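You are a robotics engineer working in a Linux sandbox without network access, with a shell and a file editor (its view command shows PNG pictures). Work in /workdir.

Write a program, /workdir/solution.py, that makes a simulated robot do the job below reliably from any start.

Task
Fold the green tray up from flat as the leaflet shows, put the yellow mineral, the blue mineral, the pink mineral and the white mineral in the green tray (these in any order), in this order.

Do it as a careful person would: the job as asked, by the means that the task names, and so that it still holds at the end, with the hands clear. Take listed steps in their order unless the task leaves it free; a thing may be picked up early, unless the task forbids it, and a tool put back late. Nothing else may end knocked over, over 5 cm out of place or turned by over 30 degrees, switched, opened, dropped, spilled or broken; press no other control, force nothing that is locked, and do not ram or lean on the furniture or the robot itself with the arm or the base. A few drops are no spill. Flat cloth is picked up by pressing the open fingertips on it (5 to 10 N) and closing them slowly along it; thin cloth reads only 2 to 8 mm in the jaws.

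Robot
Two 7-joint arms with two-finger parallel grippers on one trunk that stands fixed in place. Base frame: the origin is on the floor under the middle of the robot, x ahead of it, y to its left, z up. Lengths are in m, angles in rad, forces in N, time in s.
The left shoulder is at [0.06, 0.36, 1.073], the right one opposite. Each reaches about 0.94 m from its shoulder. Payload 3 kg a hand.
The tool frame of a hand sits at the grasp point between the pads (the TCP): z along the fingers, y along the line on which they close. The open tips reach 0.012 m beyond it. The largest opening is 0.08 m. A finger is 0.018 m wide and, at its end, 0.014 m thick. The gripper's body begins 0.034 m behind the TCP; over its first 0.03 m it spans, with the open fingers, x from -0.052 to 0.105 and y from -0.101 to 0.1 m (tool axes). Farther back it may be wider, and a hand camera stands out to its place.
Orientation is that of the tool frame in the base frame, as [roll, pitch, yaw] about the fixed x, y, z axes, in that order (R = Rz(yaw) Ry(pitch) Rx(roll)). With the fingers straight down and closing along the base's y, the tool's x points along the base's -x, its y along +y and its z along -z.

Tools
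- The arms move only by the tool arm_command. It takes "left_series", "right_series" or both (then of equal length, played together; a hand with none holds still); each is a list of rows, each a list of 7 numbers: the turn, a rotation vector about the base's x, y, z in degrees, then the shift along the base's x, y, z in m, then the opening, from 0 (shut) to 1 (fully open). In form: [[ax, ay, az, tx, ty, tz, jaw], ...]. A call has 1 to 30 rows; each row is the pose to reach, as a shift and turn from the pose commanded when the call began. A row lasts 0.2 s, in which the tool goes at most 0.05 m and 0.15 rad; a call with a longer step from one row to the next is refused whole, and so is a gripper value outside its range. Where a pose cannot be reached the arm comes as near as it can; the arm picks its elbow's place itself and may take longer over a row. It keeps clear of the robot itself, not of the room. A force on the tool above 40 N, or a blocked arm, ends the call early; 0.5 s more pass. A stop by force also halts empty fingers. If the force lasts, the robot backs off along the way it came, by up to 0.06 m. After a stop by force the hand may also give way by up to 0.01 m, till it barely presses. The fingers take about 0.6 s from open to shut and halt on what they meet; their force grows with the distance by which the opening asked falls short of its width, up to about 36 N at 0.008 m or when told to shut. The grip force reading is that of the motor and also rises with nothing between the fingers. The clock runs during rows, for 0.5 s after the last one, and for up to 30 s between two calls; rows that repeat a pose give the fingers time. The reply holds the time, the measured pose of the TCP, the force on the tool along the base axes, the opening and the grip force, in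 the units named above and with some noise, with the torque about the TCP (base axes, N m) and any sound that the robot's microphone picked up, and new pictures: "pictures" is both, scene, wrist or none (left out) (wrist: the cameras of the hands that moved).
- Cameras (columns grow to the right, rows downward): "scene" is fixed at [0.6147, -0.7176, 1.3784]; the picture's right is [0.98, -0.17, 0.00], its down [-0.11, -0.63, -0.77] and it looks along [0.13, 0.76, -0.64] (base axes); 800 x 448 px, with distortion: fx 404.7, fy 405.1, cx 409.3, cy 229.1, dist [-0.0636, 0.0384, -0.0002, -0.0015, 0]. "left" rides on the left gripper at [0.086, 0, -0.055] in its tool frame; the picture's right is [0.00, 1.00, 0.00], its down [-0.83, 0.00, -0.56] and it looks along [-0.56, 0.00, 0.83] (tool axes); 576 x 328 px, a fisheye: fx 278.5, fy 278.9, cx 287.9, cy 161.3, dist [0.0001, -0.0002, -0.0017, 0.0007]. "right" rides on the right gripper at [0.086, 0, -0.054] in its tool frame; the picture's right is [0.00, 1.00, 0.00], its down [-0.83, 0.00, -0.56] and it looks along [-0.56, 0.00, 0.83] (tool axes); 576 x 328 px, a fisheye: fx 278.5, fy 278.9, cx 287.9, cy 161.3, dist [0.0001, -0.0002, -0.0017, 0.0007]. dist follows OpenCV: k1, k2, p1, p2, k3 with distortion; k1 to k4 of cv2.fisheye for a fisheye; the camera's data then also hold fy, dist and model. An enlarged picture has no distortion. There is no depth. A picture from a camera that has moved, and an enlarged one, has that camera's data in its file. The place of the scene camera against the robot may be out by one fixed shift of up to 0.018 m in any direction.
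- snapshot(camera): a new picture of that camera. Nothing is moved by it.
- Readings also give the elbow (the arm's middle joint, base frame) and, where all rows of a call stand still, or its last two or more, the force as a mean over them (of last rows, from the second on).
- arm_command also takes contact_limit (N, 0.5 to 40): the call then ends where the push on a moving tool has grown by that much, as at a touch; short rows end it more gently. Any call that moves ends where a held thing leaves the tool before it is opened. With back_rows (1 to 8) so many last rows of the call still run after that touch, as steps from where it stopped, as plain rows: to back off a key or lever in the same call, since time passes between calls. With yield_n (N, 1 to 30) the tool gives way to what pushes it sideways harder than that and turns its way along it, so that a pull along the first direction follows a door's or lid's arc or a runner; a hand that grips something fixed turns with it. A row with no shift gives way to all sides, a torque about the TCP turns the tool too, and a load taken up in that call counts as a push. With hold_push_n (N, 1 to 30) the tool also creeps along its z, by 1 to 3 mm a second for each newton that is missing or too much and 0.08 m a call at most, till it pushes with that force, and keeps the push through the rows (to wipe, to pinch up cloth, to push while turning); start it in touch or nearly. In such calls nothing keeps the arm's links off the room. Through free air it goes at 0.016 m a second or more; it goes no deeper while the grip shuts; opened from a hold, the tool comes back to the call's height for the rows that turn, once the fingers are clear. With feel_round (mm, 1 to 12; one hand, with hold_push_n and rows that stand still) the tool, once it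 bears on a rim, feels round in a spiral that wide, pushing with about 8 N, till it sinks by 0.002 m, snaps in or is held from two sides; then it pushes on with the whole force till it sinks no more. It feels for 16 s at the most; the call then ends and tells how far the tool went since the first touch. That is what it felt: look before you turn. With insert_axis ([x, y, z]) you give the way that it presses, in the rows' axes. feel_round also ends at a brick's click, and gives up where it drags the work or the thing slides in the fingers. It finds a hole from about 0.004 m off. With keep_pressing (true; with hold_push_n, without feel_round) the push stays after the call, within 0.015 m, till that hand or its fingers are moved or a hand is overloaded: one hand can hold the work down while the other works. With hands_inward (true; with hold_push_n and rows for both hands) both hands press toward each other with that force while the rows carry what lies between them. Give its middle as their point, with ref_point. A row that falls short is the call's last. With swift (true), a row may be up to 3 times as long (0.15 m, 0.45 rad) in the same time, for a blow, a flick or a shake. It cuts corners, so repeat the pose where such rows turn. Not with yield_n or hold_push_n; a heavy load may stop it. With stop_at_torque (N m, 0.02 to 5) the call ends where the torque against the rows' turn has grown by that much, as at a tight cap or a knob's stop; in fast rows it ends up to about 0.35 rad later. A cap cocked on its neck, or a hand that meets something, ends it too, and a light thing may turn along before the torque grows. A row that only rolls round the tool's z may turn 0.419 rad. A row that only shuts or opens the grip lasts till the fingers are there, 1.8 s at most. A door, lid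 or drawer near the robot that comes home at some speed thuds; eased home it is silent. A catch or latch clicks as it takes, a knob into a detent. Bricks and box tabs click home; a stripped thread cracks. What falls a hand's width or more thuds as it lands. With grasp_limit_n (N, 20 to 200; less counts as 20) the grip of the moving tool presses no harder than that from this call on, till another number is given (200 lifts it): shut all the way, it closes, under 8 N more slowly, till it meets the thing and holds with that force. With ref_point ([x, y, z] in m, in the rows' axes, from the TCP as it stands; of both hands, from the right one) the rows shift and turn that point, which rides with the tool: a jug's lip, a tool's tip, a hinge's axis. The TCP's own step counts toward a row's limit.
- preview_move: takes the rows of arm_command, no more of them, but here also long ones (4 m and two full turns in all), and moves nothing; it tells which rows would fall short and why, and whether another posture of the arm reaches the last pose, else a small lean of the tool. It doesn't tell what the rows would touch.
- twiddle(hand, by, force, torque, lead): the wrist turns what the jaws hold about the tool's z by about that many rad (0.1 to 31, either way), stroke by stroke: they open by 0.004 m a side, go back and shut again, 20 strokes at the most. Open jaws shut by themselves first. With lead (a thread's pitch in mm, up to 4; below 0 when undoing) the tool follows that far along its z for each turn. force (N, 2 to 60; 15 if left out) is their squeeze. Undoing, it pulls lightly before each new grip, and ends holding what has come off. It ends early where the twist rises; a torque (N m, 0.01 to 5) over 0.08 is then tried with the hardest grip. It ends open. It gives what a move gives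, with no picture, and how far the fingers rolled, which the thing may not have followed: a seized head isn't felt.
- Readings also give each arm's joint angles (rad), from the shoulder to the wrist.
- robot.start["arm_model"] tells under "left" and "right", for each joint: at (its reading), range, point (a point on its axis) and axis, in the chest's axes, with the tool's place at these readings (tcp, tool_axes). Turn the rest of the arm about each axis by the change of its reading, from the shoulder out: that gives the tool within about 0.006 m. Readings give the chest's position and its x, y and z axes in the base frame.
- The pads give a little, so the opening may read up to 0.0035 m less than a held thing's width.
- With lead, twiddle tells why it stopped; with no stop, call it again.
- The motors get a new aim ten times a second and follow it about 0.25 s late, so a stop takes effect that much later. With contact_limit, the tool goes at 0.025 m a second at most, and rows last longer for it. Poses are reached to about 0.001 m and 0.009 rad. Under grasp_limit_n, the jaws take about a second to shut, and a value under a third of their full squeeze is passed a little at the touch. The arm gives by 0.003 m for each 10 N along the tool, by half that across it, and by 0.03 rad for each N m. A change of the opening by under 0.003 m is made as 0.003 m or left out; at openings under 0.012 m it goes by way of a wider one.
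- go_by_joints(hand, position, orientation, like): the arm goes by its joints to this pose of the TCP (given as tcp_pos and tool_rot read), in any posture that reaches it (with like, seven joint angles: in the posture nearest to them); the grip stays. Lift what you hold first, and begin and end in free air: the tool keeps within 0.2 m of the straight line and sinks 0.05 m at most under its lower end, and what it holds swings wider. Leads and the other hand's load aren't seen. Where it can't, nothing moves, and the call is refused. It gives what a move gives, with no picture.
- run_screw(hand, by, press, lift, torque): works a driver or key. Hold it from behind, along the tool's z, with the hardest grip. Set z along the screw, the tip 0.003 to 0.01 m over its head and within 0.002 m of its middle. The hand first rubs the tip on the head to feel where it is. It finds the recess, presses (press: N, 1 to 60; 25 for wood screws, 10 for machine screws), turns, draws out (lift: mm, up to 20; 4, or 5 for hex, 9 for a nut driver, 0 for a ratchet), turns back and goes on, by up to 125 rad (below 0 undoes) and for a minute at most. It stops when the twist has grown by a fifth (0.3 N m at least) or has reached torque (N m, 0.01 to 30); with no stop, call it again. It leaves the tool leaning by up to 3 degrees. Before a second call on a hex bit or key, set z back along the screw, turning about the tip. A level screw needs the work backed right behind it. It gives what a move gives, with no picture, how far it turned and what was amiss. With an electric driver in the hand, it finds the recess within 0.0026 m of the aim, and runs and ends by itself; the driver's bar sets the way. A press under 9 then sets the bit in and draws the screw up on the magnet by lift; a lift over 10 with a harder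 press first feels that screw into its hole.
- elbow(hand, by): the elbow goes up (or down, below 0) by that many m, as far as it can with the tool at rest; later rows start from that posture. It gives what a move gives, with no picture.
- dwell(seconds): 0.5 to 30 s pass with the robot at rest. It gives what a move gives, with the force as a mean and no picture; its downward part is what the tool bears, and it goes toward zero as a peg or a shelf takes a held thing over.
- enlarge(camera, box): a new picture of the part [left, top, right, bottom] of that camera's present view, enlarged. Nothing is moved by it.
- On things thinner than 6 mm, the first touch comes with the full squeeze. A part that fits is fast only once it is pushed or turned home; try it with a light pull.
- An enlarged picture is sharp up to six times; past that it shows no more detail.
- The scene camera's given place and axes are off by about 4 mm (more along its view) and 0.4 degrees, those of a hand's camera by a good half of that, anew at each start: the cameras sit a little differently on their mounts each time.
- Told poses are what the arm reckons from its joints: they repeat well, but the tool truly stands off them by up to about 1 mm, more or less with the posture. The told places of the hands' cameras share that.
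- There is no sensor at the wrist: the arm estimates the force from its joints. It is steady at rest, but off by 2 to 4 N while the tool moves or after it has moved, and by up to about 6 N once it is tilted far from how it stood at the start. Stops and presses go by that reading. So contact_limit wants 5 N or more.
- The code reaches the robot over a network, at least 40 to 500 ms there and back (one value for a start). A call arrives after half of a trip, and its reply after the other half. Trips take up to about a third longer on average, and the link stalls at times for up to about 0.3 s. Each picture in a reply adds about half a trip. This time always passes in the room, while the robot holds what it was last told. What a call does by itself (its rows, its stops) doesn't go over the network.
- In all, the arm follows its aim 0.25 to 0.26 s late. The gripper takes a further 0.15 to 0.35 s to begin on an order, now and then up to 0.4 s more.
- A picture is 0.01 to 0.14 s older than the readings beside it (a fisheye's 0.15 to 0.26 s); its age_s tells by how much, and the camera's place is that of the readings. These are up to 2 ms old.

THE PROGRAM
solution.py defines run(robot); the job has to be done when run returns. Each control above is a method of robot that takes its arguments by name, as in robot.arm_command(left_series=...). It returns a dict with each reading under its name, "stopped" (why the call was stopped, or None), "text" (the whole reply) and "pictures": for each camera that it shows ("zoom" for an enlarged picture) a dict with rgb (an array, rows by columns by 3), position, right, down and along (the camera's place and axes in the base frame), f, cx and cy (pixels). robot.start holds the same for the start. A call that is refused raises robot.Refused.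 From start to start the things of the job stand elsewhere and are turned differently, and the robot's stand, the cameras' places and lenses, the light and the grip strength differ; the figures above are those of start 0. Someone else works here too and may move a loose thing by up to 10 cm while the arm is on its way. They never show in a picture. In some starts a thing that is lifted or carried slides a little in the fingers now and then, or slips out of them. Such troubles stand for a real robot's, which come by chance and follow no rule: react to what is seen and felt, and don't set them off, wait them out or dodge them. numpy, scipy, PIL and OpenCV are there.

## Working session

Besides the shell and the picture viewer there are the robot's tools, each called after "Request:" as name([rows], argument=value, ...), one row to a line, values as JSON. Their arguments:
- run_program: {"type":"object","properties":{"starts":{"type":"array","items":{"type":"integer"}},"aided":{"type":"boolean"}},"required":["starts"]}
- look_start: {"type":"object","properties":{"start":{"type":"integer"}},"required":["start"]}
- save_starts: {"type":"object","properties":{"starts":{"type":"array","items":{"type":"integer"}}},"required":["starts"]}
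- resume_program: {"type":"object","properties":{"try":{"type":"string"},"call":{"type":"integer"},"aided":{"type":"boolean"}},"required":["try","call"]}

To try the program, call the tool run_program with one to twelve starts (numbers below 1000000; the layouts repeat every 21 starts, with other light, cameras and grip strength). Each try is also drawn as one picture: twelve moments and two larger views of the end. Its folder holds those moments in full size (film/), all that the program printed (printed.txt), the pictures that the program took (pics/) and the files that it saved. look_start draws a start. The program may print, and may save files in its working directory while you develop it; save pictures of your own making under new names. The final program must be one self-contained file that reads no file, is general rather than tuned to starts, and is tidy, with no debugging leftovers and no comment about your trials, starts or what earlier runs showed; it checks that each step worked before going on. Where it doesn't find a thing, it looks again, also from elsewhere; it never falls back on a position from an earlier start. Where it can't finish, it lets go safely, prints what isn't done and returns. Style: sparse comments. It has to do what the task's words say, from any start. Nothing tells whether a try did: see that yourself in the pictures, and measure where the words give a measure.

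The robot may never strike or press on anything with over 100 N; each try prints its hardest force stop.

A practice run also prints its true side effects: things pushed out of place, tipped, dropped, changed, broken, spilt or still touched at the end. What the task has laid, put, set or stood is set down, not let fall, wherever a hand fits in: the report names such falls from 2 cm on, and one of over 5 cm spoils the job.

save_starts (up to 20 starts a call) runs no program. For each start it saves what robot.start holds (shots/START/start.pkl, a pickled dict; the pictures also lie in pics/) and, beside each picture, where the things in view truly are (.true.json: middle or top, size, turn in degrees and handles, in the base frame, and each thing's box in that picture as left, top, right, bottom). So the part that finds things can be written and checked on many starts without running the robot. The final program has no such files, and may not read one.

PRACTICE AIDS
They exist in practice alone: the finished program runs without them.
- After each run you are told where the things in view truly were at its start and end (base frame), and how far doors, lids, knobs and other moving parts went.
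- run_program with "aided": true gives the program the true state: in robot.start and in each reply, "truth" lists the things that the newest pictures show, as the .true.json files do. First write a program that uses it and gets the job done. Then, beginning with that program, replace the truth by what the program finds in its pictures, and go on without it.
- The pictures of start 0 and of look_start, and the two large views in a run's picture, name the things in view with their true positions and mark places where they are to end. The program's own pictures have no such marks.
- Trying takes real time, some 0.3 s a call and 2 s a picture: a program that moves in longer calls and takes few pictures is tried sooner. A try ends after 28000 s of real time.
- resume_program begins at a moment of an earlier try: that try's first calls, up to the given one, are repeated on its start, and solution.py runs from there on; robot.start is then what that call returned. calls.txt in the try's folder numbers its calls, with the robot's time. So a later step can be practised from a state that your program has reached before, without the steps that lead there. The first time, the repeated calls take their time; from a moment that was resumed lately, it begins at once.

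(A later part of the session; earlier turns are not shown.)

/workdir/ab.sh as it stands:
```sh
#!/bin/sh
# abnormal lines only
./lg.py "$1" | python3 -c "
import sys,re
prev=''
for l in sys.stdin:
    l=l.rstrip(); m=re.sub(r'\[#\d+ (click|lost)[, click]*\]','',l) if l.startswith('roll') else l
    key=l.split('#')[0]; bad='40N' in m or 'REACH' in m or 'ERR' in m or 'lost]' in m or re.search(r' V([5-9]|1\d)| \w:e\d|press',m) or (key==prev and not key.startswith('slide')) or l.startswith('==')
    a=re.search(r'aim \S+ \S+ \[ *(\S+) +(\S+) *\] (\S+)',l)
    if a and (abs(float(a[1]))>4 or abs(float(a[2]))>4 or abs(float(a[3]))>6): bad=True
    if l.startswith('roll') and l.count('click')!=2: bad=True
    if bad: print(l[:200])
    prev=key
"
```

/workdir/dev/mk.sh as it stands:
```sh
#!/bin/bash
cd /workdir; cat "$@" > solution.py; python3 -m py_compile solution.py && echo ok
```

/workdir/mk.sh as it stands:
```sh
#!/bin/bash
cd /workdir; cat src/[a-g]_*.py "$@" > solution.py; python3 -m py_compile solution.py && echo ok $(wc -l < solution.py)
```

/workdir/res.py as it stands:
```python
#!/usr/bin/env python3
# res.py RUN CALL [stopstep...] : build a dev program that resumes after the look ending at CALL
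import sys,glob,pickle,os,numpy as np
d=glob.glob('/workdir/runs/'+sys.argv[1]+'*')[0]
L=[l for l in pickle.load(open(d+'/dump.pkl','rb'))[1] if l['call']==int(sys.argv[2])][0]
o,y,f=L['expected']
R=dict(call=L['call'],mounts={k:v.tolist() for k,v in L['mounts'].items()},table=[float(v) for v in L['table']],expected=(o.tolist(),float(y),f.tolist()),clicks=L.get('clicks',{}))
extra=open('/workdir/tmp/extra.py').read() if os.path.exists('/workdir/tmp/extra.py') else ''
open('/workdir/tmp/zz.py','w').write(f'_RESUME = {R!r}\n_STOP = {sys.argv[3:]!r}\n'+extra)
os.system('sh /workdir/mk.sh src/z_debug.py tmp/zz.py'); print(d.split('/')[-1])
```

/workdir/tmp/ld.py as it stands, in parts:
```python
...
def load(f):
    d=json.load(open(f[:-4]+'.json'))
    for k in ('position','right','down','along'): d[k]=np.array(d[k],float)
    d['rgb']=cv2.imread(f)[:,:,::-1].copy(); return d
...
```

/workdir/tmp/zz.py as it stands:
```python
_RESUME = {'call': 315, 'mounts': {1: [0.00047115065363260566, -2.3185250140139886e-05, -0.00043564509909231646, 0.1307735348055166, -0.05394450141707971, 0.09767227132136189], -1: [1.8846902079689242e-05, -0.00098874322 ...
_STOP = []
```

Request:
run_program(starts=[20,22,26,32,34,49])

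```text
start 20: the program ran to its end; ended at 790 s after 296 calls; force stops 0; side effects: none; picture: runs/063_start20/film.png
truly, at the start (base frame, m): green tray middle [0.718, -0.018, 0.741], turned -102.0 degrees; yellow mineral middle [0.649, 0.192, 0.758], turned -116.0 degrees; green tray inside top [0.722, -0.018, 0.743], turned -102.0 degrees; blue mineral middle [0.758, 0.265, 0.759], turned -98.0 degrees; pink mineral middle [0.577, -0.224, 0.759], turned -97.0 degrees; white mineral middle [0.67, -0.286, 0.759], turned -112.0 degrees; green tray left front ear middle [0.659, 0.114, 0.741], turned to 0.0 degrees (shut 90.0, open 0.0); green tray right inner wall middle [0.682, -0.186, 0.742], turned to 0.0 degrees (shut 90.0, open 0.0); green tray right wall top middle [0.688, -0.159, 0.742], turned to 0.0 degrees (shut 90.0, open 0.0); green tray right front ear middle [0.611, -0.115, 0.741], turned to 0.0 degrees (shut 90.0, open 0.0); green tray right outer wall middle [0.694, -0.133, 0.742], turned to 0.0 degrees (shut 90.0, open 0.0); green tray front wall middle [0.634, 0.0, 0.741], turned to -0.0 degrees (shut 90.0, open 0.0); green tray right back ear middle [0.776, -0.149, 0.741], turned to 0.0 degrees (shut 90.0, open 0.0); green tray left inner wall middle [0.753, 0.15, 0.742], turned to 0.0 degrees (shut 90.0, open 0.0); green tray left wall top middle [0.748, 0.124, 0.742], turned to 0.0 degrees (shut 90.0, open 0.0); green tray left outer wall middle [0.742, 0.097, 0.741], turned to 0.0 degrees (shut 90.0, open 0.0)
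truly, at the end (base frame, m): green tray middle [0.62, -0.04, 0.741], turned -89.0 degrees; yellow mineral middle [0.648, -0.041, 0.761], turned -89.0 degrees; green tray inside top [0.624, -0.04, 0.743], turned -89.0 degrees; blue mineral middle [0.594, -0.041, 0.762], turned -90.0 degrees; pink mineral middle [0.621, -0.088, 0.762], turned 2.0 degrees; white mineral middle [0.62, 0.013, 0.762], turned 2.0 degrees; green tray right wall top middle [0.622, -0.13, 0.79], turned to 88.3 degrees (shut 90.0, open 0.0); green tray left wall top middle [0.619, 0.05, 0.79], turned to 80.4 degrees (shut 90.0, open 0.0); green tray right outer wall middle [0.622, -0.134, 0.766], turned to 89.4 degrees (shut 90.0, open 0.0); green tray right inner wall middle [0.622, -0.127, 0.766], turned to 90.8 degrees (shut 90.0, open 0.0); green tray left outer wall middle [0.619, 0.053, 0.766], turned to 89.5 degrees (shut 90.0, open 0.0); green tray left inner wall middle [0.619, 0.046, 0.767], turned to 98.7 degrees (shut 90.0, open 0.0); green tray front wall middle [0.558, -0.041, 0.766], turned to 89.4 degrees (shut 90.0, open 0.0); green tray back wall middle [0.682, -0.039, 0.766], turned to 89.4 degrees (shut 90.0, open 0.0)
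truly, parts that move: green tray left front ear turns from 90 (shut) to 0 (open) degrees: 0 at the start, -14.9 to 157.2 on the way, 89.5 at the end; green tray right inner wall turns from 90 (shut) to 0 (open) degrees: 0 at the start, 0 to 109 on the way, 90.8 at the end; green tray right wall top turns from 90 (shut) to 0 (open) degrees: 0 at the start, 0 to 99.7 on the way, 88.3 at the end; green tray right front ear turns from 90 (shut) to 0 (open) degrees: 0 at the start, -14.9 to 158.1 on the way, 89.5 at the end; green tray right outer wall turns from 90 (shut) to 0 (open) degrees: 0 at the start, 0 to 90.6 on the way, 89.4 at the end; green tray front wall turns from 90 (shut) to 0 (open) degrees: -0 at the start, -0.3 to 141.6 on the way, 89.4 at the end; green tray right back ear turns from 90 (shut) to 0 (open) degrees: 0 at the start, -18.7 to 148.5 on the way, 89.5 at the end; green tray left inner wall turns from 90 (shut) to 0 (open) degrees: 0 at the start, 0 to 111 on the way, 98.7 at the end
The tray is folded and holds all four minerals.

start 22: the program ran to its end; ended at 793 s after 306 calls; force stops 0; side effects: none; picture: runs/063_start22/film.png
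truly, at the start (base frame, m): green tray middle [0.68, -0.069, 0.741], turned -61.0 degrees; yellow mineral middle [0.555, 0.264, 0.758], turned -85.0 degrees; green tray inside top [0.683, -0.067, 0.743], turned -61.0 degrees; blue mineral middle [0.811, 0.196, 0.759], turned -123.0 degrees; pink mineral middle [0.612, -0.345, 0.759], turned -78.0 degrees; white mineral middle [0.711, -0.302, 0.759], turned -62.0 degrees; green tray left inner wall middle [0.596, 0.081, 0.741], turned to 0.0 degrees (shut 90.0, open 0.0); green tray left back ear middle [0.696, 0.074, 0.741], turned to 0.0 degrees (shut 90.0, open 0.0); green tray left wall top middle [0.609, 0.057, 0.741], turned to 0.0 degrees (shut 90.0, open 0.0); green tray left outer wall middle [0.622, 0.033, 0.741], turned to 0.0 degrees (shut 90.0, open 0.0); green tray right front ear middle [0.663, -0.212, 0.741], turned to 0.0 degrees (shut 90.0, open 0.0); green tray left front ear middle [0.549, -0.008, 0.741], turned to 0.0 degrees (shut 90.0, open 0.0); green tray back wall middle [0.754, -0.028, 0.741], turned to -0.0 degrees (shut 90.0, open 0.0); green tray right inner wall middle [0.763, -0.219, 0.741], turned to 0.0 degrees (shut 90.0, open 0.0); green tray right wall top middle [0.75, -0.196, 0.741], turned to 0.0 degrees (shut 90.0, open 0.0); green tray right outer wall middle [0.737, -0.172, 0.741], turned to 0.0 degrees (shut 90.0, open 0.0)
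truly, at the end (base frame, m): green tray middle [0.62, -0.04, 0.741], turned -91.0 degrees; yellow mineral middle [0.648, -0.039, 0.761], turned -93.0 degrees; green tray inside top [0.624, -0.04, 0.743], turned -91.0 degrees; blue mineral middle [0.596, -0.039, 0.762], turned -92.0 degrees; pink mineral middle [0.62, -0.089, 0.762], turned -1.0 degrees; white mineral middle [0.622, 0.01, 0.762], turned -1.0 degrees; green tray right wall top middle [0.619, -0.131, 0.79], turned to 89.6 degrees (shut 90.0, open 0.0); green tray left wall top middle [0.621, 0.05, 0.79], turned to 88.1 degrees (shut 90.0, open 0.0); green tray right outer wall middle [0.619, -0.134, 0.766], turned to 89.4 degrees (shut 90.0, open 0.0); green tray right inner wall middle [0.619, -0.127, 0.766], turned to 89.5 degrees (shut 90.0, open 0.0); green tray left outer wall middle [0.621, 0.053, 0.766], turned to 89.4 degrees (shut 90.0, open 0.0); green tray left inner wall middle [0.621, 0.046, 0.766], turned to 91.0 degrees (shut 90.0, open 0.0); green tray front wall middle [0.558, -0.039, 0.766], turned to 89.4 degrees (shut 90.0, open 0.0); green tray back wall middle [0.682, -0.041, 0.766], turned to 89.4 degrees (shut 90.0, open 0.0)
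truly, parts that move: green tray left inner wall turns from 90 (shut) to 0 (open) degrees: 0 at the start, 0 to 109.1 on the way, 91 at the end; green tray left back ear turns from 90 (shut) to 0 (open) degrees: 0 at the start, -20.8 to 150.8 on the way, 89.5 at the end; green tray left wall top turns from 90 (shut) to 0 (open) degrees: 0 at the start, 0 to 99 on the way, 88.1 at the end; green tray left outer wall turns from 90 (shut) to 0 (open) degrees: 0 at the start, 0 to 91.5 on the way, 89.4 at the end; green tray right front ear turns from 90 (shut) to 0 (open) degrees: 0 at the start, -17.3 to 155.6 on the way, 89.5 at the end; green tray left front ear turns from 90 (shut) to 0 (open) degrees: 0 at the start, -17.3 to 154.1 on the way, 89.5 at the end; green tray back wall turns from 90 (shut) to 0 (open) degrees: -0 at the start, -0 to 143.4 on the way, 89.4 at the end; green tray right inner wall turns from 90 (shut) to 0 (open) degrees: 0 at the start, 0 to 108.3 on the way, 89.5 at the end
Trying to put the white mineral in the tray: the jaws have not got its base.
The tray is folded and holds all four minerals.

start 26: the program ran to its end; ended at 207 s after 98 calls; force stops 0; side effects: none; picture: runs/063_start26/film.png
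truly, at the start (base frame, m): green tray middle [0.734, -0.029, 0.741], turned -101.0 degrees; yellow mineral middle [0.587, 0.151, 0.758], turned -57.0 degrees; green tray inside top [0.738, -0.03, 0.743], turned -101.0 degrees; blue mineral middle [0.892, 0.123, 0.759], turned -85.0 degrees; pink mineral middle [0.6, -0.26, 0.759], turned -123.0 degrees; white mineral middle [0.747, -0.314, 0.759], turned -39.0 degrees; green tray left front ear middle [0.674, 0.102, 0.741], turned to 0.0 degrees (shut 90.0, open 0.0); green tray right front ear middle [0.629, -0.127, 0.741], turned to 0.0 degrees (shut 90.0, open 0.0); green tray left inner wall middle [0.768, 0.139, 0.741], turned to 0.0 degrees (shut 90.0, open 0.0); green tray left wall top middle [0.762, 0.113, 0.741], turned to 0.0 degrees (shut 90.0, open 0.0); green tray left outer wall middle [0.757, 0.086, 0.741], turned to 0.0 degrees (shut 90.0, open 0.0); green tray right inner wall middle [0.7, -0.197, 0.741], turned to 0.0 degrees (shut 90.0, open 0.0); green tray right wall top middle [0.706, -0.171, 0.741], turned to 0.0 degrees (shut 90.0, open 0.0); green tray right outer wall middle [0.711, -0.144, 0.741], turned to 0.0 degrees (shut 90.0, open 0.0); green tray front wall middle [0.65, -0.012, 0.741], turned to 0.0 degrees (shut 90.0, open 0.0); green tray left back ear middle [0.84, 0.069, 0.741], turned to 0.0 degrees (shut 90.0, open 0.0)
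truly, at the end (base frame, m): green tray middle [0.734, -0.029, 0.741], turned -101.0 degrees; yellow mineral middle [0.587, 0.151, 0.758], turned -57.0 degrees; green tray inside top [0.738, -0.03, 0.743], turned -101.0 degrees; blue mineral middle [0.923, 0.043, 0.759], turned -82.0 degrees; pink mineral middle [0.6, -0.26, 0.759], turned -123.0 degrees; white mineral middle [0.747, -0.314, 0.759], turned -39.0 degrees; green tray left front ear middle [0.674, 0.102, 0.742], turned to 0.0 degrees (shut 90.0, open 0.0); green tray right front ear middle [0.629, -0.127, 0.741], turned to 0.0 degrees (shut 90.0, open 0.0); green tray right inner wall middle [0.701, -0.197, 0.742], turned to -0.0 degrees (shut 90.0, open 0.0); green tray right wall top middle [0.706, -0.171, 0.742], turned to -0.0 degrees (shut 90.0, open 0.0); green tray right outer wall middle [0.711, -0.144, 0.741], turned to 0.0 degrees (shut 90.0, open 0.0); green tray left inner wall middle [0.768, 0.14, 0.742], turned to -0.0 degrees (shut 90.0, open 0.0); green tray left wall top middle [0.762, 0.113, 0.742], turned to -0.0 degrees (shut 90.0, open 0.0); green tray left outer wall middle [0.757, 0.086, 0.742], turned to 0.0 degrees (shut 90.0, open 0.0); green tray front wall middle [0.65, -0.012, 0.741], turned to 0.0 degrees (shut 90.0, open 0.0); green tray right back ear middle [0.794, -0.16, 0.741], turned to 0.0 degrees (shut 90.0, open 0.0)
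truly, parts that move: green tray left front ear turns from 90 (shut) to 0 (open) degrees: 0 at the start, 0 to 0 on the way, 0 at the end; green tray right front ear turns from 90 (shut) to 0 (open) degrees: 0 at the start, 0 to 0 on the way, 0 at the end; green tray left inner wall turns from 90 (shut) to 0 (open) degrees: 0 at the start, 0 to 0 on the way, -0 at the end; green tray left wall top turns from 90 (shut) to 0 (open) degrees: 0 at the start, 0 to 0 on the way, -0 at the end; green tray left outer wall turns from 90 (shut) to 0 (open) degrees: 0 at the start, 0 to 0 on the way, 0 at the end; green tray right inner wall turns from 90 (shut) to 0 (open) degrees: 0 at the start, 0 to 0 on the way, -0 at the end; green tray right wall top turns from 90 (shut) to 0 (open) degrees: 0 at the start, 0 to 0 on the way, -0 at the end; green tray right outer wall turns from 90 (shut) to 0 (open) degrees: 0 at the start, 0 to 0 on the way, 0 at the end
Trying to move the blue mineral aside: the jaws have not got its base.
Trying to move the blue mineral aside: a pose was out of reach.
Trying to move the blue mineral aside: a pose was out of reach.
Trying to move the blue mineral aside: a pose was out of reach.
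Trying to move the blue mineral aside: a pose was out of reach.
Trying to move the blue mineral aside: a pose was out of reach.
Trying to move the blue mineral aside: a pose was out of reach.
Trying to move the blue mineral aside: a pose was out of reach.
Trying to move the blue mineral aside: a pose was out of reach.
Trying to move the blue mineral aside: a pose was out of reach.
Trying to move the blue mineral aside: a pose was out of reach.
Trying to move the blue mineral aside: a pose was out of reach.
Stopped: cannot move the blue mineral aside. Not done: fold the tray, put the yellow mineral in, put the blue mineral in, put the pink mineral in, put the white mineral in.

start 32: the program ran to its end; ended at 1000 s after 359 calls; force stops 1, the hardest at 40 N; side effects: none; picture: runs/063_start32/film.png
truly, at the start (base frame, m): green tray middle [0.728, -0.084, 0.741], turned -68.0 degrees; yellow mineral middle [0.592, 0.171, 0.758], turned -103.0 degrees; green tray inside top [0.732, -0.082, 0.743], turned -68.0 degrees; blue mineral middle [0.636, 0.266, 0.759], turned -121.0 degrees; pink mineral middle [0.609, -0.329, 0.759], turned -108.0 degrees; white mineral middle [0.909, -0.312, 0.759], turned -48.0 degrees; green tray left inner wall middle [0.663, 0.075, 0.741], turned to 0.0 degrees (shut 90.0, open 0.0); green tray left wall top middle [0.673, 0.05, 0.741], turned to 0.0 degrees (shut 90.0, open 0.0); green tray left outer wall middle [0.684, 0.025, 0.741], turned to 0.0 degrees (shut 90.0, open 0.0); green tray left back ear middle [0.762, 0.057, 0.741], turned to 0.0 degrees (shut 90.0, open 0.0); green tray left front ear middle [0.606, -0.008, 0.741], turned to 0.0 degrees (shut 90.0, open 0.0); green tray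 right front ear middle [0.695, -0.224, 0.741], turned to 0.0 degrees (shut 90.0, open 0.0); green tray front wall middle [0.649, -0.116, 0.741], turned to 0.0 degrees (shut 90.0, open 0.0); green tray back wall middle [0.808, -0.051, 0.741], turned to -0.0 degrees (shut 90.0, open 0.0); green tray right wall top middle [0.784, -0.218, 0.741], turned to 0.0 degrees (shut 90.0, open 0.0); green tray right outer wall middle [0.773, -0.192, 0.741], turned to 0.0 degrees (shut 90.0, open 0.0)
truly, at the end (base frame, m): green tray middle [0.623, -0.044, 0.741], turned -90.0 degrees; yellow mineral middle [0.653, -0.044, 0.761], turned 0.0 degrees; green tray inside top [0.627, -0.044, 0.743], turned -90.0 degrees; blue mineral middle [0.596, -0.045, 0.762], turned -89.0 degrees; pink mineral middle [0.627, -0.094, 0.76], turned -175.0 degrees; white mineral middle [0.625, 0.003, 0.762], turned -106.0 degrees; green tray right wall top middle [0.624, -0.134, 0.79], turned to 85.3 degrees (shut 90.0, open 0.0); green tray left wall top middle [0.622, 0.046, 0.79], turned to 83.0 degrees (shut 90.0, open 0.0); green tray right outer wall middle [0.624, -0.138, 0.766], turned to 89.4 degrees (shut 90.0, open 0.0); green tray right inner wall middle [0.624, -0.131, 0.767], turned to 93.8 degrees (shut 90.0, open 0.0); green tray right back ear middle [0.659, -0.134, 0.765], turned to 89.5 degrees (shut 90.0, open 0.0); green tray left outer wall middle [0.622, 0.049, 0.766], turned to 89.4 degrees (shut 90.0, open 0.0); green tray left inner wall middle [0.622, 0.042, 0.767], turned to 96.1 degrees (shut 90.0, open 0.0); green tray front wall middle [0.561, -0.045, 0.766], turned to 89.4 degrees (shut 90.0, open 0.0); green tray back wall middle [0.685, -0.044, 0.766], turned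 to 89.4 degrees (shut 90.0, open 0.0)
truly, parts that move: green tray left inner wall turns from 90 (shut) to 0 (open) degrees: 0 at the start, 0 to 110.2 on the way, 96.1 at the end; green tray left wall top turns from 90 (shut) to 0 (open) degrees: 0 at the start, 0 to 83 on the way, 83 at the end; green tray left outer wall turns from 90 (shut) to 0 (open) degrees: 0 at the start, 0 to 92.9 on the way, 89.4 at the end; green tray left back ear turns from 90 (shut) to 0 (open) degrees: 0 at the start, -19.1 to 156.7 on the way, 89.5 at the end; green tray left front ear turns from 90 (shut) to 0 (open) degrees: 0 at the start, -19.3 to 152.3 on the way, 89.5 at the end; green tray right front ear turns from 90 (shut) to 0 (open) degrees: 0 at the start, -19.3 to 152.7 on the way, 89.5 at the end; green tray front wall turns from 90 (shut) to 0 (open) degrees: 0 at the start, -0.3 to 142.9 on the way, 89.4 at the end; green tray back wall turns from 90 (shut) to 0 (open) degrees: -0 at the start, -0 to 142.8 on the way, 89.4 at the end
Trying to raise the front wall: a hand met something.
Trying to put the pink mineral in the tray: what the hand held got away.
Trying to put the white mineral in the tray: what the hand held got away.
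The tray is folded and holds all four minerals.

start 34: the program ran to its end; ended at 888 s after 284 calls; force stops 0; side effects: none; picture: runs/063_start34/film.png
truly, at the start (base frame, m): green tray middle [0.702, -0.057, 0.741], turned -119.0 degrees; yellow mineral middle [0.58, 0.211, 0.758], turned -121.0 degrees; green tray inside top [0.706, -0.059, 0.743], turned -119.0 degrees; blue mineral middle [0.742, 0.236, 0.759], turned -111.0 degrees; pink mineral middle [0.715, -0.324, 0.759], turned -99.0 degrees; white mineral middle [0.649, -0.312, 0.759], turned -55.0 degrees; green tray right inner wall middle [0.62, -0.208, 0.741], turned to 0.0 degrees (shut 90.0, open 0.0); green tray left front ear middle [0.684, 0.086, 0.741], turned to 0.0 degrees (shut 90.0, open 0.0); green tray right wall top middle [0.633, -0.184, 0.741], turned to 0.0 degrees (shut 90.0, open 0.0); green tray right outer wall middle [0.646, -0.16, 0.741], turned to 0.0 degrees (shut 90.0, open 0.0); green tray right front ear middle [0.572, -0.12, 0.741], turned to 0.0 degrees (shut 90.0, open 0.0); green tray left inner wall middle [0.784, 0.094, 0.741], turned to 0.0 degrees (shut 90.0, open 0.0); green tray left wall top middle [0.771, 0.07, 0.741], turned to 0.0 degrees (shut 90.0, open 0.0); green tray right back ear middle [0.721, -0.2, 0.741], turned to 0.0 degrees (shut 90.0, open 0.0); green tray left outer wall middle [0.758, 0.046, 0.741], turned to 0.0 degrees (shut 90.0, open 0.0); green tray front wall middle [0.627, -0.016, 0.741], turned to 0.0 degrees (shut 90.0, open 0.0)
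truly, at the end (base frame, m): green tray middle [0.615, -0.04, 0.741], turned -90.0 degrees; yellow mineral middle [0.641, -0.04, 0.761], turned -91.0 degrees; green tray inside top [0.619, -0.04, 0.743], turned -90.0 degrees; blue mineral middle [0.588, -0.04, 0.762], turned -92.0 degrees; pink mineral middle [0.614, -0.089, 0.762], turned -90.0 degrees; white mineral middle [0.615, 0.01, 0.762], turned 0.0 degrees; green tray right wall top middle [0.614, -0.13, 0.79], turned to 89.0 degrees (shut 90.0, open 0.0); green tray left wall top middle [0.615, 0.05, 0.79], turned to 88.3 degrees (shut 90.0, open 0.0); green tray right outer wall middle [0.614, -0.134, 0.766], turned to 89.4 degrees (shut 90.0, open 0.0); green tray right inner wall middle [0.614, -0.127, 0.766], turned to 90.1 degrees (shut 90.0, open 0.0); green tray left outer wall middle [0.615, 0.053, 0.766], turned to 89.4 degrees (shut 90.0, open 0.0); green tray left front ear middle [0.581, 0.05, 0.765], turned to 89.5 degrees (shut 90.0, open 0.0); green tray left inner wall middle [0.615, 0.046, 0.766], turned to 90.8 degrees (shut 90.0, open 0.0); green tray left back ear middle [0.65, 0.05, 0.765], turned to 89.5 degrees (shut 90.0, open 0.0); green tray front wall middle [0.553, -0.04, 0.766], turned to 89.4 degrees (shut 90.0, open 0.0); green tray back wall middle [0.676, -0.041, 0.766], turned to 89.4 degrees (shut 90.0, open 0.0)
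truly, parts that move: green tray right inner wall turns from 90 (shut) to 0 (open) degrees: 0 at the start, 0 to 109.3 on the way, 90.1 at the end; green tray left front ear turns from 90 (shut) to 0 (open) degrees: 0 at the start, -17.9 to 152.3 on the way, 89.5 at the end; green tray right wall top turns from 90 (shut) to 0 (open) degrees: 0 at the start, 0 to 99.5 on the way, 89 at the end; green tray right outer wall turns from 90 (shut) to 0 (open) degrees: 0 at the start, 0 to 90.7 on the way, 89.4 at the end; green tray right front ear turns from 90 (shut) to 0 (open) degrees: 0 at the start, -17.9 to 161 on the way, 89.5 at the end; green tray left inner wall turns from 90 (shut) to 0 (open) degrees: 0 at the start, 0 to 109 on the way, 90.8 at the end; green tray left wall top turns from 90 (shut) to 0 (open) degrees: 0 at the start, 0 to 99.2 on the way, 88.3 at the end; green tray right back ear turns from 90 (shut) to 0 (open) degrees: 0 at the start, -19.4 to 150.8 on the way, 89.5 at the end
The tray is folded and holds all four minerals.

start 49: the program ran to its end; ended at 844 s after 307 calls; force stops 1, the hardest at 40 N; side effects: none; picture: runs/063_start49/film.png
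truly, at the start (base frame, m): green tray middle [0.72, -0.08, 0.741], turned -92.0 degrees; yellow mineral middle [0.63, 0.228, 0.758], turned -90.0 degrees; green tray inside top [0.724, -0.08, 0.743], turned -92.0 degrees; blue mineral middle [0.769, 0.227, 0.759], turned -110.0 degrees; pink mineral middle [0.606, -0.298, 0.759], turned -61.0 degrees; white mineral middle [0.748, -0.335, 0.759], turned -39.0 degrees; green tray left inner wall middle [0.726, 0.091, 0.741], turned to 0.0 degrees (shut 90.0, open 0.0); green tray left wall top middle [0.725, 0.064, 0.741], turned to 0.0 degrees (shut 90.0, open 0.0); green tray left front ear middle [0.639, 0.039, 0.741], turned to 0.0 degrees (shut 90.0, open 0.0); green tray left outer wall middle [0.724, 0.037, 0.741], turned to 0.0 degrees (shut 90.0, open 0.0); green tray right front ear middle [0.632, -0.194, 0.741], turned to 0.0 degrees (shut 90.0, open 0.0); green tray left back ear middle [0.808, 0.034, 0.741], turned to 0.0 degrees (shut 90.0, open 0.0); green tray right inner wall middle [0.714, -0.252, 0.741], turned to 0.0 degrees (shut 90.0, open 0.0); green tray right wall top middle [0.715, -0.225, 0.741], turned to 0.0 degrees (shut 90.0, open 0.0); green tray front wall middle [0.634, -0.078, 0.741], turned to 0.0 degrees (shut 90.0, open 0.0); green tray right outer wall middle [0.716, -0.198, 0.741], turned to 0.0 degrees (shut 90.0, open 0.0)
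truly, at the end (base frame, m): green tray middle [0.62, -0.043, 0.741], turned -90.0 degrees; yellow mineral middle [0.646, -0.042, 0.761], turned -90.0 degrees; green tray inside top [0.624, -0.043, 0.743], turned -90.0 degrees; blue mineral middle [0.594, -0.043, 0.762], turned -91.0 degrees; pink mineral middle [0.62, -0.092, 0.762], turned 0.0 degrees; white mineral middle [0.62, 0.007, 0.762], turned 90.0 degrees; green tray right wall top middle [0.62, -0.133, 0.79], turned to 89.1 degrees (shut 90.0, open 0.0); green tray left wall top middle [0.619, 0.047, 0.79], turned to 85.4 degrees (shut 90.0, open 0.0); green tray right outer wall middle [0.62, -0.137, 0.766], turned to 89.4 degrees (shut 90.0, open 0.0); green tray right inner wall middle [0.62, -0.129, 0.766], turned to 90.0 degrees (shut 90.0, open 0.0); green tray left outer wall middle [0.619, 0.051, 0.766], turned to 89.4 degrees (shut 90.0, open 0.0); green tray left inner wall middle [0.619, 0.043, 0.766], turned to 93.7 degrees (shut 90.0, open 0.0); green tray front wall middle [0.558, -0.043, 0.766], turned to 89.4 degrees (shut 90.0, open 0.0); green tray back wall middle [0.682, -0.043, 0.766], turned to 89.4 degrees (shut 90.0, open 0.0)
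truly, parts that move: green tray left inner wall turns from 90 (shut) to 0 (open) degrees: 0 at the start, 0 to 109.3 on the way, 93.7 at the end; green tray left wall top turns from 90 (shut) to 0 (open) degrees: 0 at the start, 0 to 99.4 on the way, 85.4 at the end; green tray left front ear turns from 90 (shut) to 0 (open) degrees: 0 at the start, -20.8 to 151.9 on the way, 89.5 at the end; green tray left outer wall turns from 90 (shut) to 0 (open) degrees: 0 at the start, 0 to 91.1 on the way, 89.4 at the end; green tray right front ear turns from 90 (shut) to 0 (open) degrees: 0 at the start, -20.8 to 151.4 on the way, 89.5 at the end; green tray left back ear turns from 90 (shut) to 0 (open) degrees: 0 at the start, -18.2 to 151.1 on the way, 89.5 at the end; green tray right inner wall turns from 90 (shut) to 0 (open) degrees: 0 at the start, 0 to 105.9 on the way, 90 at the end; green tray right wall top turns from 90 (shut) to 0 (open) degrees: 0 at the start, 0 to 99.3 on the way, 89.1 at the end
Trying to raise the front wall: a hand met something.
The tray is folded and holds all four minerals.
```

```bash
cd /workdir && ls runs | tail -7 && ./ab.sh 063 | cut -c1-190 | head -70
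```

```text
062_start16
063_start20
063_start22
063_start26
063_start32
063_start34
063_start49
== 063_start20
== 063_start22
put white in tray #293 aim 24 24.0 > 0.621,-0.039,-1 V4
== 063_start26
move blue aside #25 [#27  left REACH: row 9 (row 9: the arm is stretched; short by 0.021 m and 0.035 rad)] > 0.734,-0.030,-11
move blue aside #32 [#34  left REACH: row 10 (row 10: the arm is stretched; short by 0.038 m and 0.07 rad)] > 0.734,-0.030,-11
move blue aside #39 [#41  left REACH: row 9 (row 9: the arm is stretched; short by 0.005 m and 0.0 rad)] > 0.734,-0.029,-11
move blue aside #45 [#47  left REACH: row 9 (row 9: the arm is stretched; short by 0.025 m and 0.035 rad)] > 0.734,-0.029,-11
move blue aside #52 [#54  left REACH: row 10 (row 10: the arm is stretched; short by 0.036 m and 0.052 rad)] > 0.734,-0.030,-11
move blue aside #59 [#61  left REACH: row 9 (row 9: the arm is stretched; short by 0.005 m and 0.0 rad)] > 0.735,-0.030,-11
move blue aside #65 [#67  left REACH: row 9 (row 9: the arm is stretched; short by 0.02 m and 0.035 rad)] > 0.734,-0.029,-11
move blue aside #72 [#74  left REACH: row 10 (row 10: the arm is stretched; short by 0.04 m and 0.07 rad)] > 0.734,-0.030,-11
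move blue aside #78 [#80  left REACH: row 9 (row 9: the arm is stretched; short by 0.009 m and 0.017 rad)] > 0.733,-0.029,-11
move blue aside #85 [#87  left REACH: row 9 (row 9: the arm is stretched; short by 0.02 m and 0.035 rad)] > 0.734,-0.030,-11
move blue aside #91 [#93  left REACH: row 10 (row 10: the arm is stretched; short by 0.039 m and 0.07 rad)] > 0.734,-0.029,-11
move blue aside #97
== 063_start32
raise front wall #102 [#106 40N] > 0.587,-0.016,-47
raise front wall #112 > 0.589,-0.017,-47 F=83 RF=-7Traceback (most recent call last):
  File "<string>", line 8, in <module>
    if a and (abs(float(a[1]))>4 or abs(float(a[2]))>4 or abs(float(a[3]))>6): bad=True
                  ~~~~~^^^^^^
ValueError: could not convert string to float: '#314'
```

```bash
cd /workdir && grep -n -v '^ *err' runs/063_start26/log.txt | sed -n '10,42p' | cut -c1-200
```

```text
10:    #10 t=26 arm_c L11 z=218.3 F=0,2,-2 g=80.2 |   
11:    #11 t=29 arm_c L14 z=164.6 F=-1,2,-1 g=80.2 |   
12:    #12 t=32 arm_c L12 z=302.7 F=-1,2,-0 g=80.2 |   
13:    #13 t=35 arm_c R11 z=218.2 F=-0,-2,0 g=77.5 |   
14:    #14 t=38 arm_c R14 z=164.9 F=-1,-1,0 g=77.5 |   
15:    #15 t=45 arm_c L10 z=303.8 F=-0,0,-1 g=80.2 R10 z=303.1 F=0,-1,-1 g=77.5 |   
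16:LOOK views=2 cpu=0.5 0.7336,-0.0307,-11.3 est   0   0   0   0   0   0   0   0   0   0   0   0  y(0.587,0.148) b(0.889,0.120) p(0.597,-0.260) w(0.743,-0.310)
17:TABLE Table(top=np.float64(0.7401), front=np.float64(0.5146930941638154), right=np.float64(-0.46187652254616296), left=np.float64(0.37812347745383756)) {1: [1.67, 1.0, 2.43, -0.0, -0.07, -0.12], -1
18:STEP move the blue mineral aside after call 15 {}
19:    #16 t=47 arm_c R5 z=303.3 F=0,-1,-1 g=77.5 |   
20:    #17 t=50 arm_c L11 z=88.8 F=-2,0,0 g=80.2 |   
21:AIM blue 1 [0.8911 0.1217 0.7401] 3 2.0
22:    #18 t=52 arm_c L3 z=54.9 F=-2,2,1 g=66.1 |   
23:    #19 t=54 arm_c L10 z=8.0 F=-2,0,-0 g=66.1 |   
24:    #20 t=55 arm_c L1 z=4.7 F=-4,2,0 g=66.1 |   
25:    #21 t=57 arm_c L3 z=4.9 F=-0,1,0 g=0.0 |   
26:    #22 t=59 dwell |   
27:    #23 t=60 arm_c L3 z=4.8 F=-0,1,0 g=14.8 |   
28:    #24 t=62 arm_c L5 z=61.1 F=-1,0,-0 g=14.8 |   
29:    #25 t=65 arm_c L12 z=303.1 F=-0,1,-1 g=80.2 R12 z=303.2 F=-0,-2,-1 g=77.5 |   
30:LOOK views=2 cpu=0.5 0.7343,-0.0291,-11.1 est   0   0   0   0   0   0   0   0   0   0   0   0  y(0.587,0.150) b(0.919,0.056) p(0.599,-0.258) w(0.745,-0.308)
31:STEP move the blue mineral aside after call 25 {}
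32:    #26 t=67 arm_c R5 z=303.2 F=-0,-0,-1 g=77.5 |   
33:    #27 t=70 arm_c L12 z=156.6 F=-2,1,1 g=80.2 |   left REACH: row 9 (row 9: the arm is stretched; short by 0.021 m and 0.035 rad)
34:    #28 t=72 dwell |   
35:    #29 t=73 arm_c L3 z=156.4 F=-2,1,1 g=80.2 |   
36:    #30 t=74 arm_c L5 z=213.8 F=-2,3,-2 g=80.2 |   
37:    #31 t=77 arm_c L10 z=303.2 F=-1,2,-1 g=80.2 R10 z=303.0 F=1,-2,0 g=77.5 |   
38:    #32 t=79 go_by |   
39:LOOK views=2 cpu=0.5 0.7340,-0.0297,-11.1 est   0   0   0   0   0   0   0   0   0   0   0   0  y(0.585,0.150) b(0.919,0.054) p(0.599,-0.260) w(0.745,-0.310)
40:STEP move the blue mineral aside after call 32 {}
41:    #33 t=81 arm_c R5 z=303.2 F=1,-0,1 g=77.5 |   
42:    #34 t=84 arm_c L12 z=146.2 F=-1,0,-1 g=80.2 |   left REACH: row 10 (row 10: the arm is stretched; short by 0.038 m and 0.07 rad)
```

```bash
cd /workdir && ls runs/063_start26/ runs/063_start26/film | head -40; ls runs/063_start26/pics | grep png | sed -n '10,22p' | tr '\n' ' '; python3 - <<'EOF'
import pickle,numpy as np
s=pickle.load(open('/workdir/shots/5/start.pkl','rb')) if __import__('os').path.exists('/workdir/shots/5/start.pkl') else None
m=s['arm_model']['left']; print(np.round(m['range'],2).tolist()); print(np.round(m['point'],3).tolist(), np.round(m['tcp'],3))
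print(np.round(s['arm_model']['right']['range'],2).tolist())
EOF
```

```text
runs/063_start26/:
calls.txt
dump.pkl
film
film.png
log.txt
pics
printed.txt
solution.py

runs/063_start26/film:
00_0s.png
01_21s.png
02_35s.png
03_55s.png
04_73s.png
05_84s.png
06_104s.png
07_117s.png
08_139s.png
09_164s.png
10_183s.png
11_207s.png
017_right.png 019_right.png 020_left.png 020_right.png 023_left.png 034_left.png 034_right.png 037_left.png 042_left.png 042_right.png 046_left.png 051_left.png 051_right.png [[-2.86, 2.86], [-1.73, 1.73], [-2.86, 2.86], [0.1, 3.04], [-2.86, 2.86], [-0.58, 3.12], [-3.65, 2.08]]
[[0.06, 0.36, 0.0], [0.06, 0.36, 0.0], [0.113, 0.355, 0.312], [0.194, 0.344, 0.298], [0.551, 0.293, 0.142], [0.551, 0.293, 0.142], [0.638, 0.281, 0.035]] [ 0.638  0.281 -0.065]
[[-2.86, 2.86], [-1.73, 1.73], [-2.86, 2.86], [0.1, 3.04], [-2.86, 2.86], [-0.58, 3.12], [-3.65, 2.08]]
```

View /workdir/runs/063_start26/film.png

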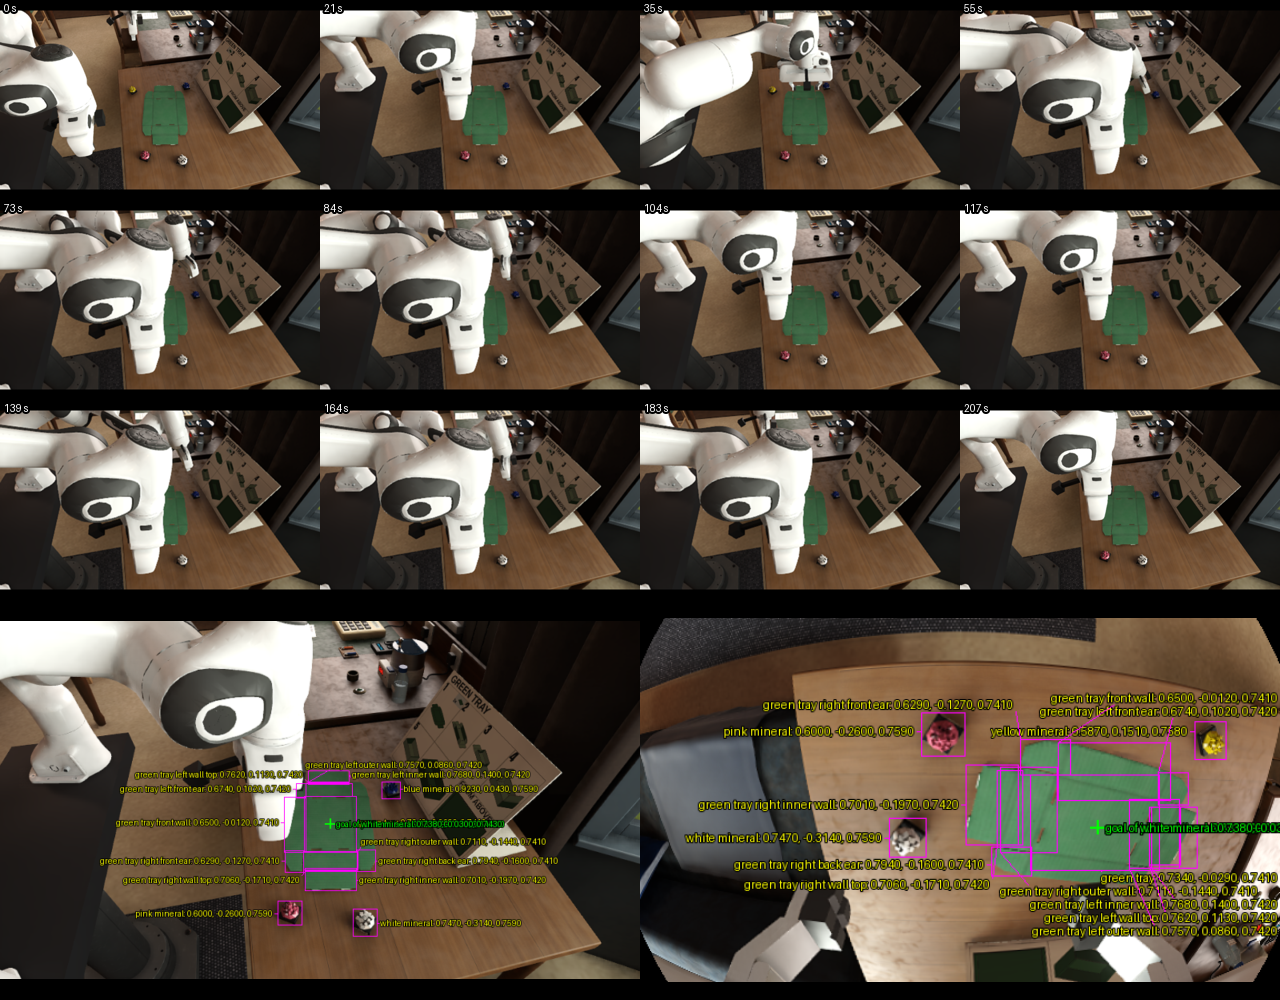

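```bash
cd /workdir && sed -i 's/a=re.search(r.aim \\S+ \\S+ \\\[ \*(\\S+) +(\\S+) \*\\\] (\\S+).,l)/a=re.search(r"aim \\S+ \\S+ \\[ *([-.\\d]+) +([-.\\d]+) *\\] (\\S+)",l)/' ab.sh; python3 - <<'EOF'
s=open('/workdir/ab.sh').read()
import re
i=s.index('    a=re.search'); j=s.index('\n',i)
s=s[:i]+"    a=re.search(r'aim \\S+ \\S+ \\[ *([-.0-9]+) +([-.0-9]+) *\\] (\\S+)',l)"+s[j:]
open('/workdir/ab.sh','w').write(s)
EOF
for s in 20 32 49; do ./lg.py 063_start$s | grep -E '==|roll|press' | cut -c1-170; done
awk '/STEP roll the left/{f=1} /STEP crease the right/{f=0} f' runs/063_start20/log.txt | cut -c1-110 | sed 's/arm_c //'
```

```text
== 063_start20
roll left end in #164 [#188 click, click] > 0.618,-0.045,0 V4 B=88 Lo=88 Lt=91 Li=91
roll right end in #210 [#228 lost] [#234 click, click] > 0.620,-0.042,1 V4 Ro=87 Rt=89 Ri=89
== 063_start32
roll left end in #200 [#222 click, click] > 0.621,-0.043,0 V4 B=88 Lo=88 Lt=91 Li=92
roll right end in #247 [#268 click, click] > 0.623,-0.044,0 V4 Ro=87 Rt=89 Ri=90
== 063_start49
roll left end in #174 [#198 click, click] > 0.619,-0.042,0 V4 LF=110 Lo=88 Lt=93 Li=94
roll right end in #221 [#242 click, click] > 0.620,-0.043,1 V4 Ro=89 Rt=89 Ri=90
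STEP roll the left end in after call 164 {}
    #165 t=497 L13 z=102.3 F=0,-0,-2 g=39.8 R13 z=133.5 F=-1,-1,1 g=67.9 |   
    #166 t=499 R3 z=63.6 F=-1,-1,0 g=67.9 |   
    #167 t=502 R11 z=12.4 F=-0,1,2 g=67.9 |   
    #168 t=503 R4 z=3.3 F=-4,-3,13 g=67.9 |   
    #169 t=506 L14 z=33.1 F=-1,-1,0 g=39.8 (R 14) |   
    #170 t=510 L13 z=64.7 F=-1,1,-3 g=39.4 (R 13) |   
    #171 t=511 L4 z=71.8 F=-1,2,-1 g=39.4 (R 13) |   
    #172 t=512 L4 z=72.3 F=-0,2,-1 g=39.4 (R 13) |   
    #173 t=514 L3 z=66.0 F=-0,3,-1 g=39.0 (R 13) |   
    #174 t=515 L3 z=60.7 F=-0,4,-1 g=39.4 (R 13) |   
    #175 t=516 L2 z=51.1 F=0,0,3 g=39.8 (R 12) |   
    #176 t=517 L1 z=43.9 F=-2,2,4 g=40.2 (R 12) |   
    #177 t=520 R10 z=134.3 F=-2,1,0 g=67.9 |   
    #178 t=521 L5 z=36.6 F=1,-0,7 g=35.9 |   
    #179 t=523 L4 z=26.6 F=-1,0,2 g=32.4 |   
    #180 t=525 L4 z=23.3 F=1,-0,-1 g=23.8 |   
    #181 t=526 L5 z=14.3 F=-0,0,1 g=25.4 |   
    #182 t=528 L3 z=13.1 F=1,-2,-0 g=16.0 |   
    #183 t=529 L3 z=13.0 F=1,-1,-2 g=9.4 |   
    #184 t=530 L3 z=13.2 F=-0,-0,-2 g=10.9 |   
    #185 t=532 L4 z=6.9 F=-1,-0,4 g=14.0 |   
    #186 t=534 L3 z=6.7 F=-2,-1,4 g=9.0 |   
    #187 t=536 L4 z=6.6 F=-1,2,16 g=9.4 |   
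    #188 t=537 L3 z=5.8 F=-3,1,12 g=13.3 |   heard: click, click
    #189 t=538 L4 z=6.1 F=0,-2,3 g=13.3 |   
    #190 t=540 L3 z=6.1 F=-0,-3,2 g=9.4 |   
    #191 t=542 L4 z=6.1 F=-4,-1,13 g=9.4 |   
    #192 t=543 L3 z=5.8 F=-3,1,12 g=13.3 |   
    #193 t=545 L8 z=20.7 F=-0,-0,-2 g=19.1 |   
    #194 t=547 L5 z=80.7 F=0,0,-2 g=35.5 |   
    #195 t=550 L13 z=219.5 F=-0,-1,-2 g=80.0 R13 z=219.5 F=-1,0,-0 g=80.0 |   
    #196 t=554 L14 z=302.9 F=-0,-1,-1 g=80.0 R14 z=303.2 F=-1,-1,-0 g=80.0 |   
LOOK views=4 cpu=2.7 0.6180,-0.0451,0.4 est  87  88  91  89  93  87  88  91  91   0   0   0  y(0.710,0.334) b(
```

```bash
cd /workdir && awk '/STEP roll the left/{f=1} /STEP crease the right/{f=0} f' runs/063_start32/log.txt | cut -c1-110 | sed 's/arm_c //'; grep -h -E '^ +err' runs/05[0145]*/log.txt | awk '{print $10,$11,$12,$13,$14,$15}' | awk '$1>85 && $3>80 {print $2"/"$3} $4>85 && $6>80 {print $5"/"$6}' | sort | uniq -c | sort -k2 | tr '\n' ' '
```

```text
STEP roll the left end in after call 200 {}
    #201 t=614 L13 z=102.6 F=-3,-1,1 g=39.6 R13 z=132.7 F=-4,1,-2 g=67.7 |   
    #202 t=616 R3 z=63.6 F=-1,-1,2 g=67.7 |   
    #203 t=619 R11 z=11.4 F=-2,-2,1 g=67.7 |   
    #204 t=620 R4 z=3.1 F=-5,-5,16 g=67.9 |   
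    #205 t=624 L14 z=33.1 F=-2,-1,1 g=39.6 (R 16) |   
    #206 t=627 L13 z=64.4 F=-4,0,0 g=39.4 (R 15) |   
    #207 t=629 L4 z=71.0 F=-2,1,1 g=39.4 (R 15) |   
    #208 t=630 L4 z=72.7 F=-2,2,-0 g=39.4 (R 16) |   
    #209 t=632 L3 z=65.5 F=-5,6,-1 g=39.2 (R 16) |   
    #210 t=633 L3 z=60.0 F=-3,2,1 g=39.2 (R 15) |   
    #211 t=634 L2 z=49.6 F=-1,1,3 g=39.6 (R 15) |   
    #212 t=635 L1 z=43.1 F=-2,-0,4 g=39.8 (R 15) |   
    #213 t=638 R10 z=133.3 F=-2,-1,-0 g=67.7 |   
    #214 t=640 L5 z=32.6 F=-4,-1,2 g=34.4 |   
    #215 t=641 L4 z=26.3 F=-2,0,2 g=31.3 |   
    #216 t=644 L4 z=23.1 F=-3,2,0 g=25.4 |   
    #217 t=646 L5 z=13.4 F=-3,0,1 g=25.0 |   
    #218 t=647 L3 z=12.6 F=-2,0,0 g=19.4 |   
    #219 t=649 L3 z=12.4 F=-2,-1,1 g=9.2 |   
    #220 t=650 L3 z=12.7 F=-2,-1,1 g=11.0 |   
    #221 t=652 L4 z=6.0 F=0,1,5 g=12.2 |   
    #222 t=654 L3 z=5.7 F=-2,-0,5 g=9.4 |   heard: click, click
    #223 t=656 L4 z=5.6 F=-3,3,15 g=9.4 |   
    #224 t=658 L3 z=5.3 F=-4,1,13 g=13.3 |   
    #225 t=659 L4 z=5.7 F=-2,-1,5 g=13.3 |   
    #226 t=661 L3 z=5.6 F=-2,-3,4 g=9.4 |   
    #227 t=662 L4 z=5.6 F=-5,2,16 g=9.4 |   
    #228 t=664 L3 z=5.2 F=-2,0,14 g=13.3 |   
    #229 t=666 L8 z=20.3 F=-3,0,0 g=20.3 |   
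    #230 t=668 L5 z=79.9 F=-4,0,-0 g=35.3 |   
    #231 t=671 L13 z=218.7 F=-3,-1,0 g=79.9 R13 z=218.9 F=-2,0,-2 g=78.7 |   
    #232 t=675 L14 z=303.0 F=-3,0,-0 g=79.9 R14 z=302.8 F=-3,-1,0 g=78.7 |   
    #233 t=677 go_by |   
LOOK views=4 cpu=2.7 0.6208,-0.0430,0.3 est  87  88  92  95  90  89  88  91  92   0   0   0  y(0.716,0.223) b(
     26 87/92     127 88/91      73 89/90       7 89/91      17 90/89      11 90/90 
```

```bash
cd /workdir && ./res.py 063_start20 196
```

```text
ok 1360
063_start20
```

Request:
resume_program(try="063_start20", call=196, aided=true)

```text
start 20: the program ran to its end; ended at 799 s after 103 calls; force stops 0; side effects: none; picture: runs/064_start20/film.png
truly, at the start (base frame, m): green tray middle [0.718, -0.018, 0.741], turned -102.0 degrees; yellow mineral middle [0.649, 0.192, 0.758], turned -116.0 degrees; green tray inside top [0.722, -0.018, 0.743], turned -102.0 degrees; blue mineral middle [0.758, 0.265, 0.759], turned -98.0 degrees; pink mineral middle [0.577, -0.224, 0.759], turned -97.0 degrees; white mineral middle [0.67, -0.286, 0.759], turned -112.0 degrees; green tray left front ear middle [0.659, 0.114, 0.741], turned to 0.0 degrees (shut 90.0, open 0.0); green tray right inner wall middle [0.682, -0.186, 0.742], turned to 0.0 degrees (shut 90.0, open 0.0); green tray right wall top middle [0.688, -0.159, 0.742], turned to 0.0 degrees (shut 90.0, open 0.0); green tray right front ear middle [0.611, -0.115, 0.741], turned to 0.0 degrees (shut 90.0, open 0.0); green tray right outer wall middle [0.694, -0.133, 0.742], turned to 0.0 degrees (shut 90.0, open 0.0); green tray front wall middle [0.634, 0.0, 0.741], turned to -0.0 degrees (shut 90.0, open 0.0); green tray right back ear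 middle [0.776, -0.149, 0.741], turned to 0.0 degrees (shut 90.0, open 0.0); green tray left inner wall middle [0.753, 0.15, 0.742], turned to 0.0 degrees (shut 90.0, open 0.0); green tray left wall top middle [0.748, 0.124, 0.742], turned to 0.0 degrees (shut 90.0, open 0.0); green tray left outer wall middle [0.742, 0.097, 0.741], turned to 0.0 degrees (shut 90.0, open 0.0)
truly, at the end (base frame, m): green tray middle [0.619, -0.04, 0.741], turned -90.0 degrees; yellow mineral middle [0.647, -0.04, 0.761], turned -90.0 degrees; green tray inside top [0.623, -0.04, 0.743], turned -90.0 degrees; blue mineral middle [0.593, -0.04, 0.762], turned -89.0 degrees; pink mineral middle [0.619, -0.09, 0.762], turned 1.0 degrees; white mineral middle [0.619, 0.01, 0.762], turned 2.0 degrees; green tray right wall top middle [0.62, -0.13, 0.79], turned to 86.7 degrees (shut 90.0, open 0.0); green tray left wall top middle [0.618, 0.051, 0.79], turned to 80.9 degrees (shut 90.0, open 0.0); green tray right outer wall middle [0.62, -0.133, 0.766], turned to 89.4 degrees (shut 90.0, open 0.0); green tray right inner wall middle [0.62, -0.126, 0.766], turned to 92.4 degrees (shut 90.0, open 0.0); green tray left outer wall middle [0.618, 0.054, 0.766], turned to 89.5 degrees (shut 90.0, open 0.0); green tray left inner wall middle [0.619, 0.047, 0.767], turned to 98.2 degrees (shut 90.0, open 0.0); green tray front wall middle [0.557, -0.04, 0.766], turned to 89.4 degrees (shut 90.0, open 0.0); green tray back wall middle [0.681, -0.039, 0.766], turned to 89.4 degrees (shut 90.0, open 0.0)
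truly, parts that move: green tray left front ear turns from 90 (shut) to 0 (open) degrees: 0 at the start, -14.9 to 157.2 on the way, 89.5 at the end; green tray right inner wall turns from 90 (shut) to 0 (open) degrees: 0 at the start, 0 to 108.3 on the way, 92.4 at the end; green tray right wall top turns from 90 (shut) to 0 (open) degrees: 0 at the start, 0 to 99.4 on the way, 86.7 at the end; green tray right front ear turns from 90 (shut) to 0 (open) degrees: 0 at the start, -14.9 to 158.1 on the way, 89.5 at the end; green tray right outer wall turns from 90 (shut) to 0 (open) degrees: 0 at the start, 0 to 90.6 on the way, 89.4 at the end; green tray front wall turns from 90 (shut) to 0 (open) degrees: -0 at the start, -0.3 to 141.6 on the way, 89.4 at the end; green tray right back ear turns from 90 (shut) to 0 (open) degrees: 0 at the start, -18.7 to 148.5 on the way, 89.5 at the end; green tray left inner wall turns from 90 (shut) to 0 (open) degrees: 0 at the start, 0 to 111 on the way, 98.2 at the end
The tray is folded and holds all four minerals.
```

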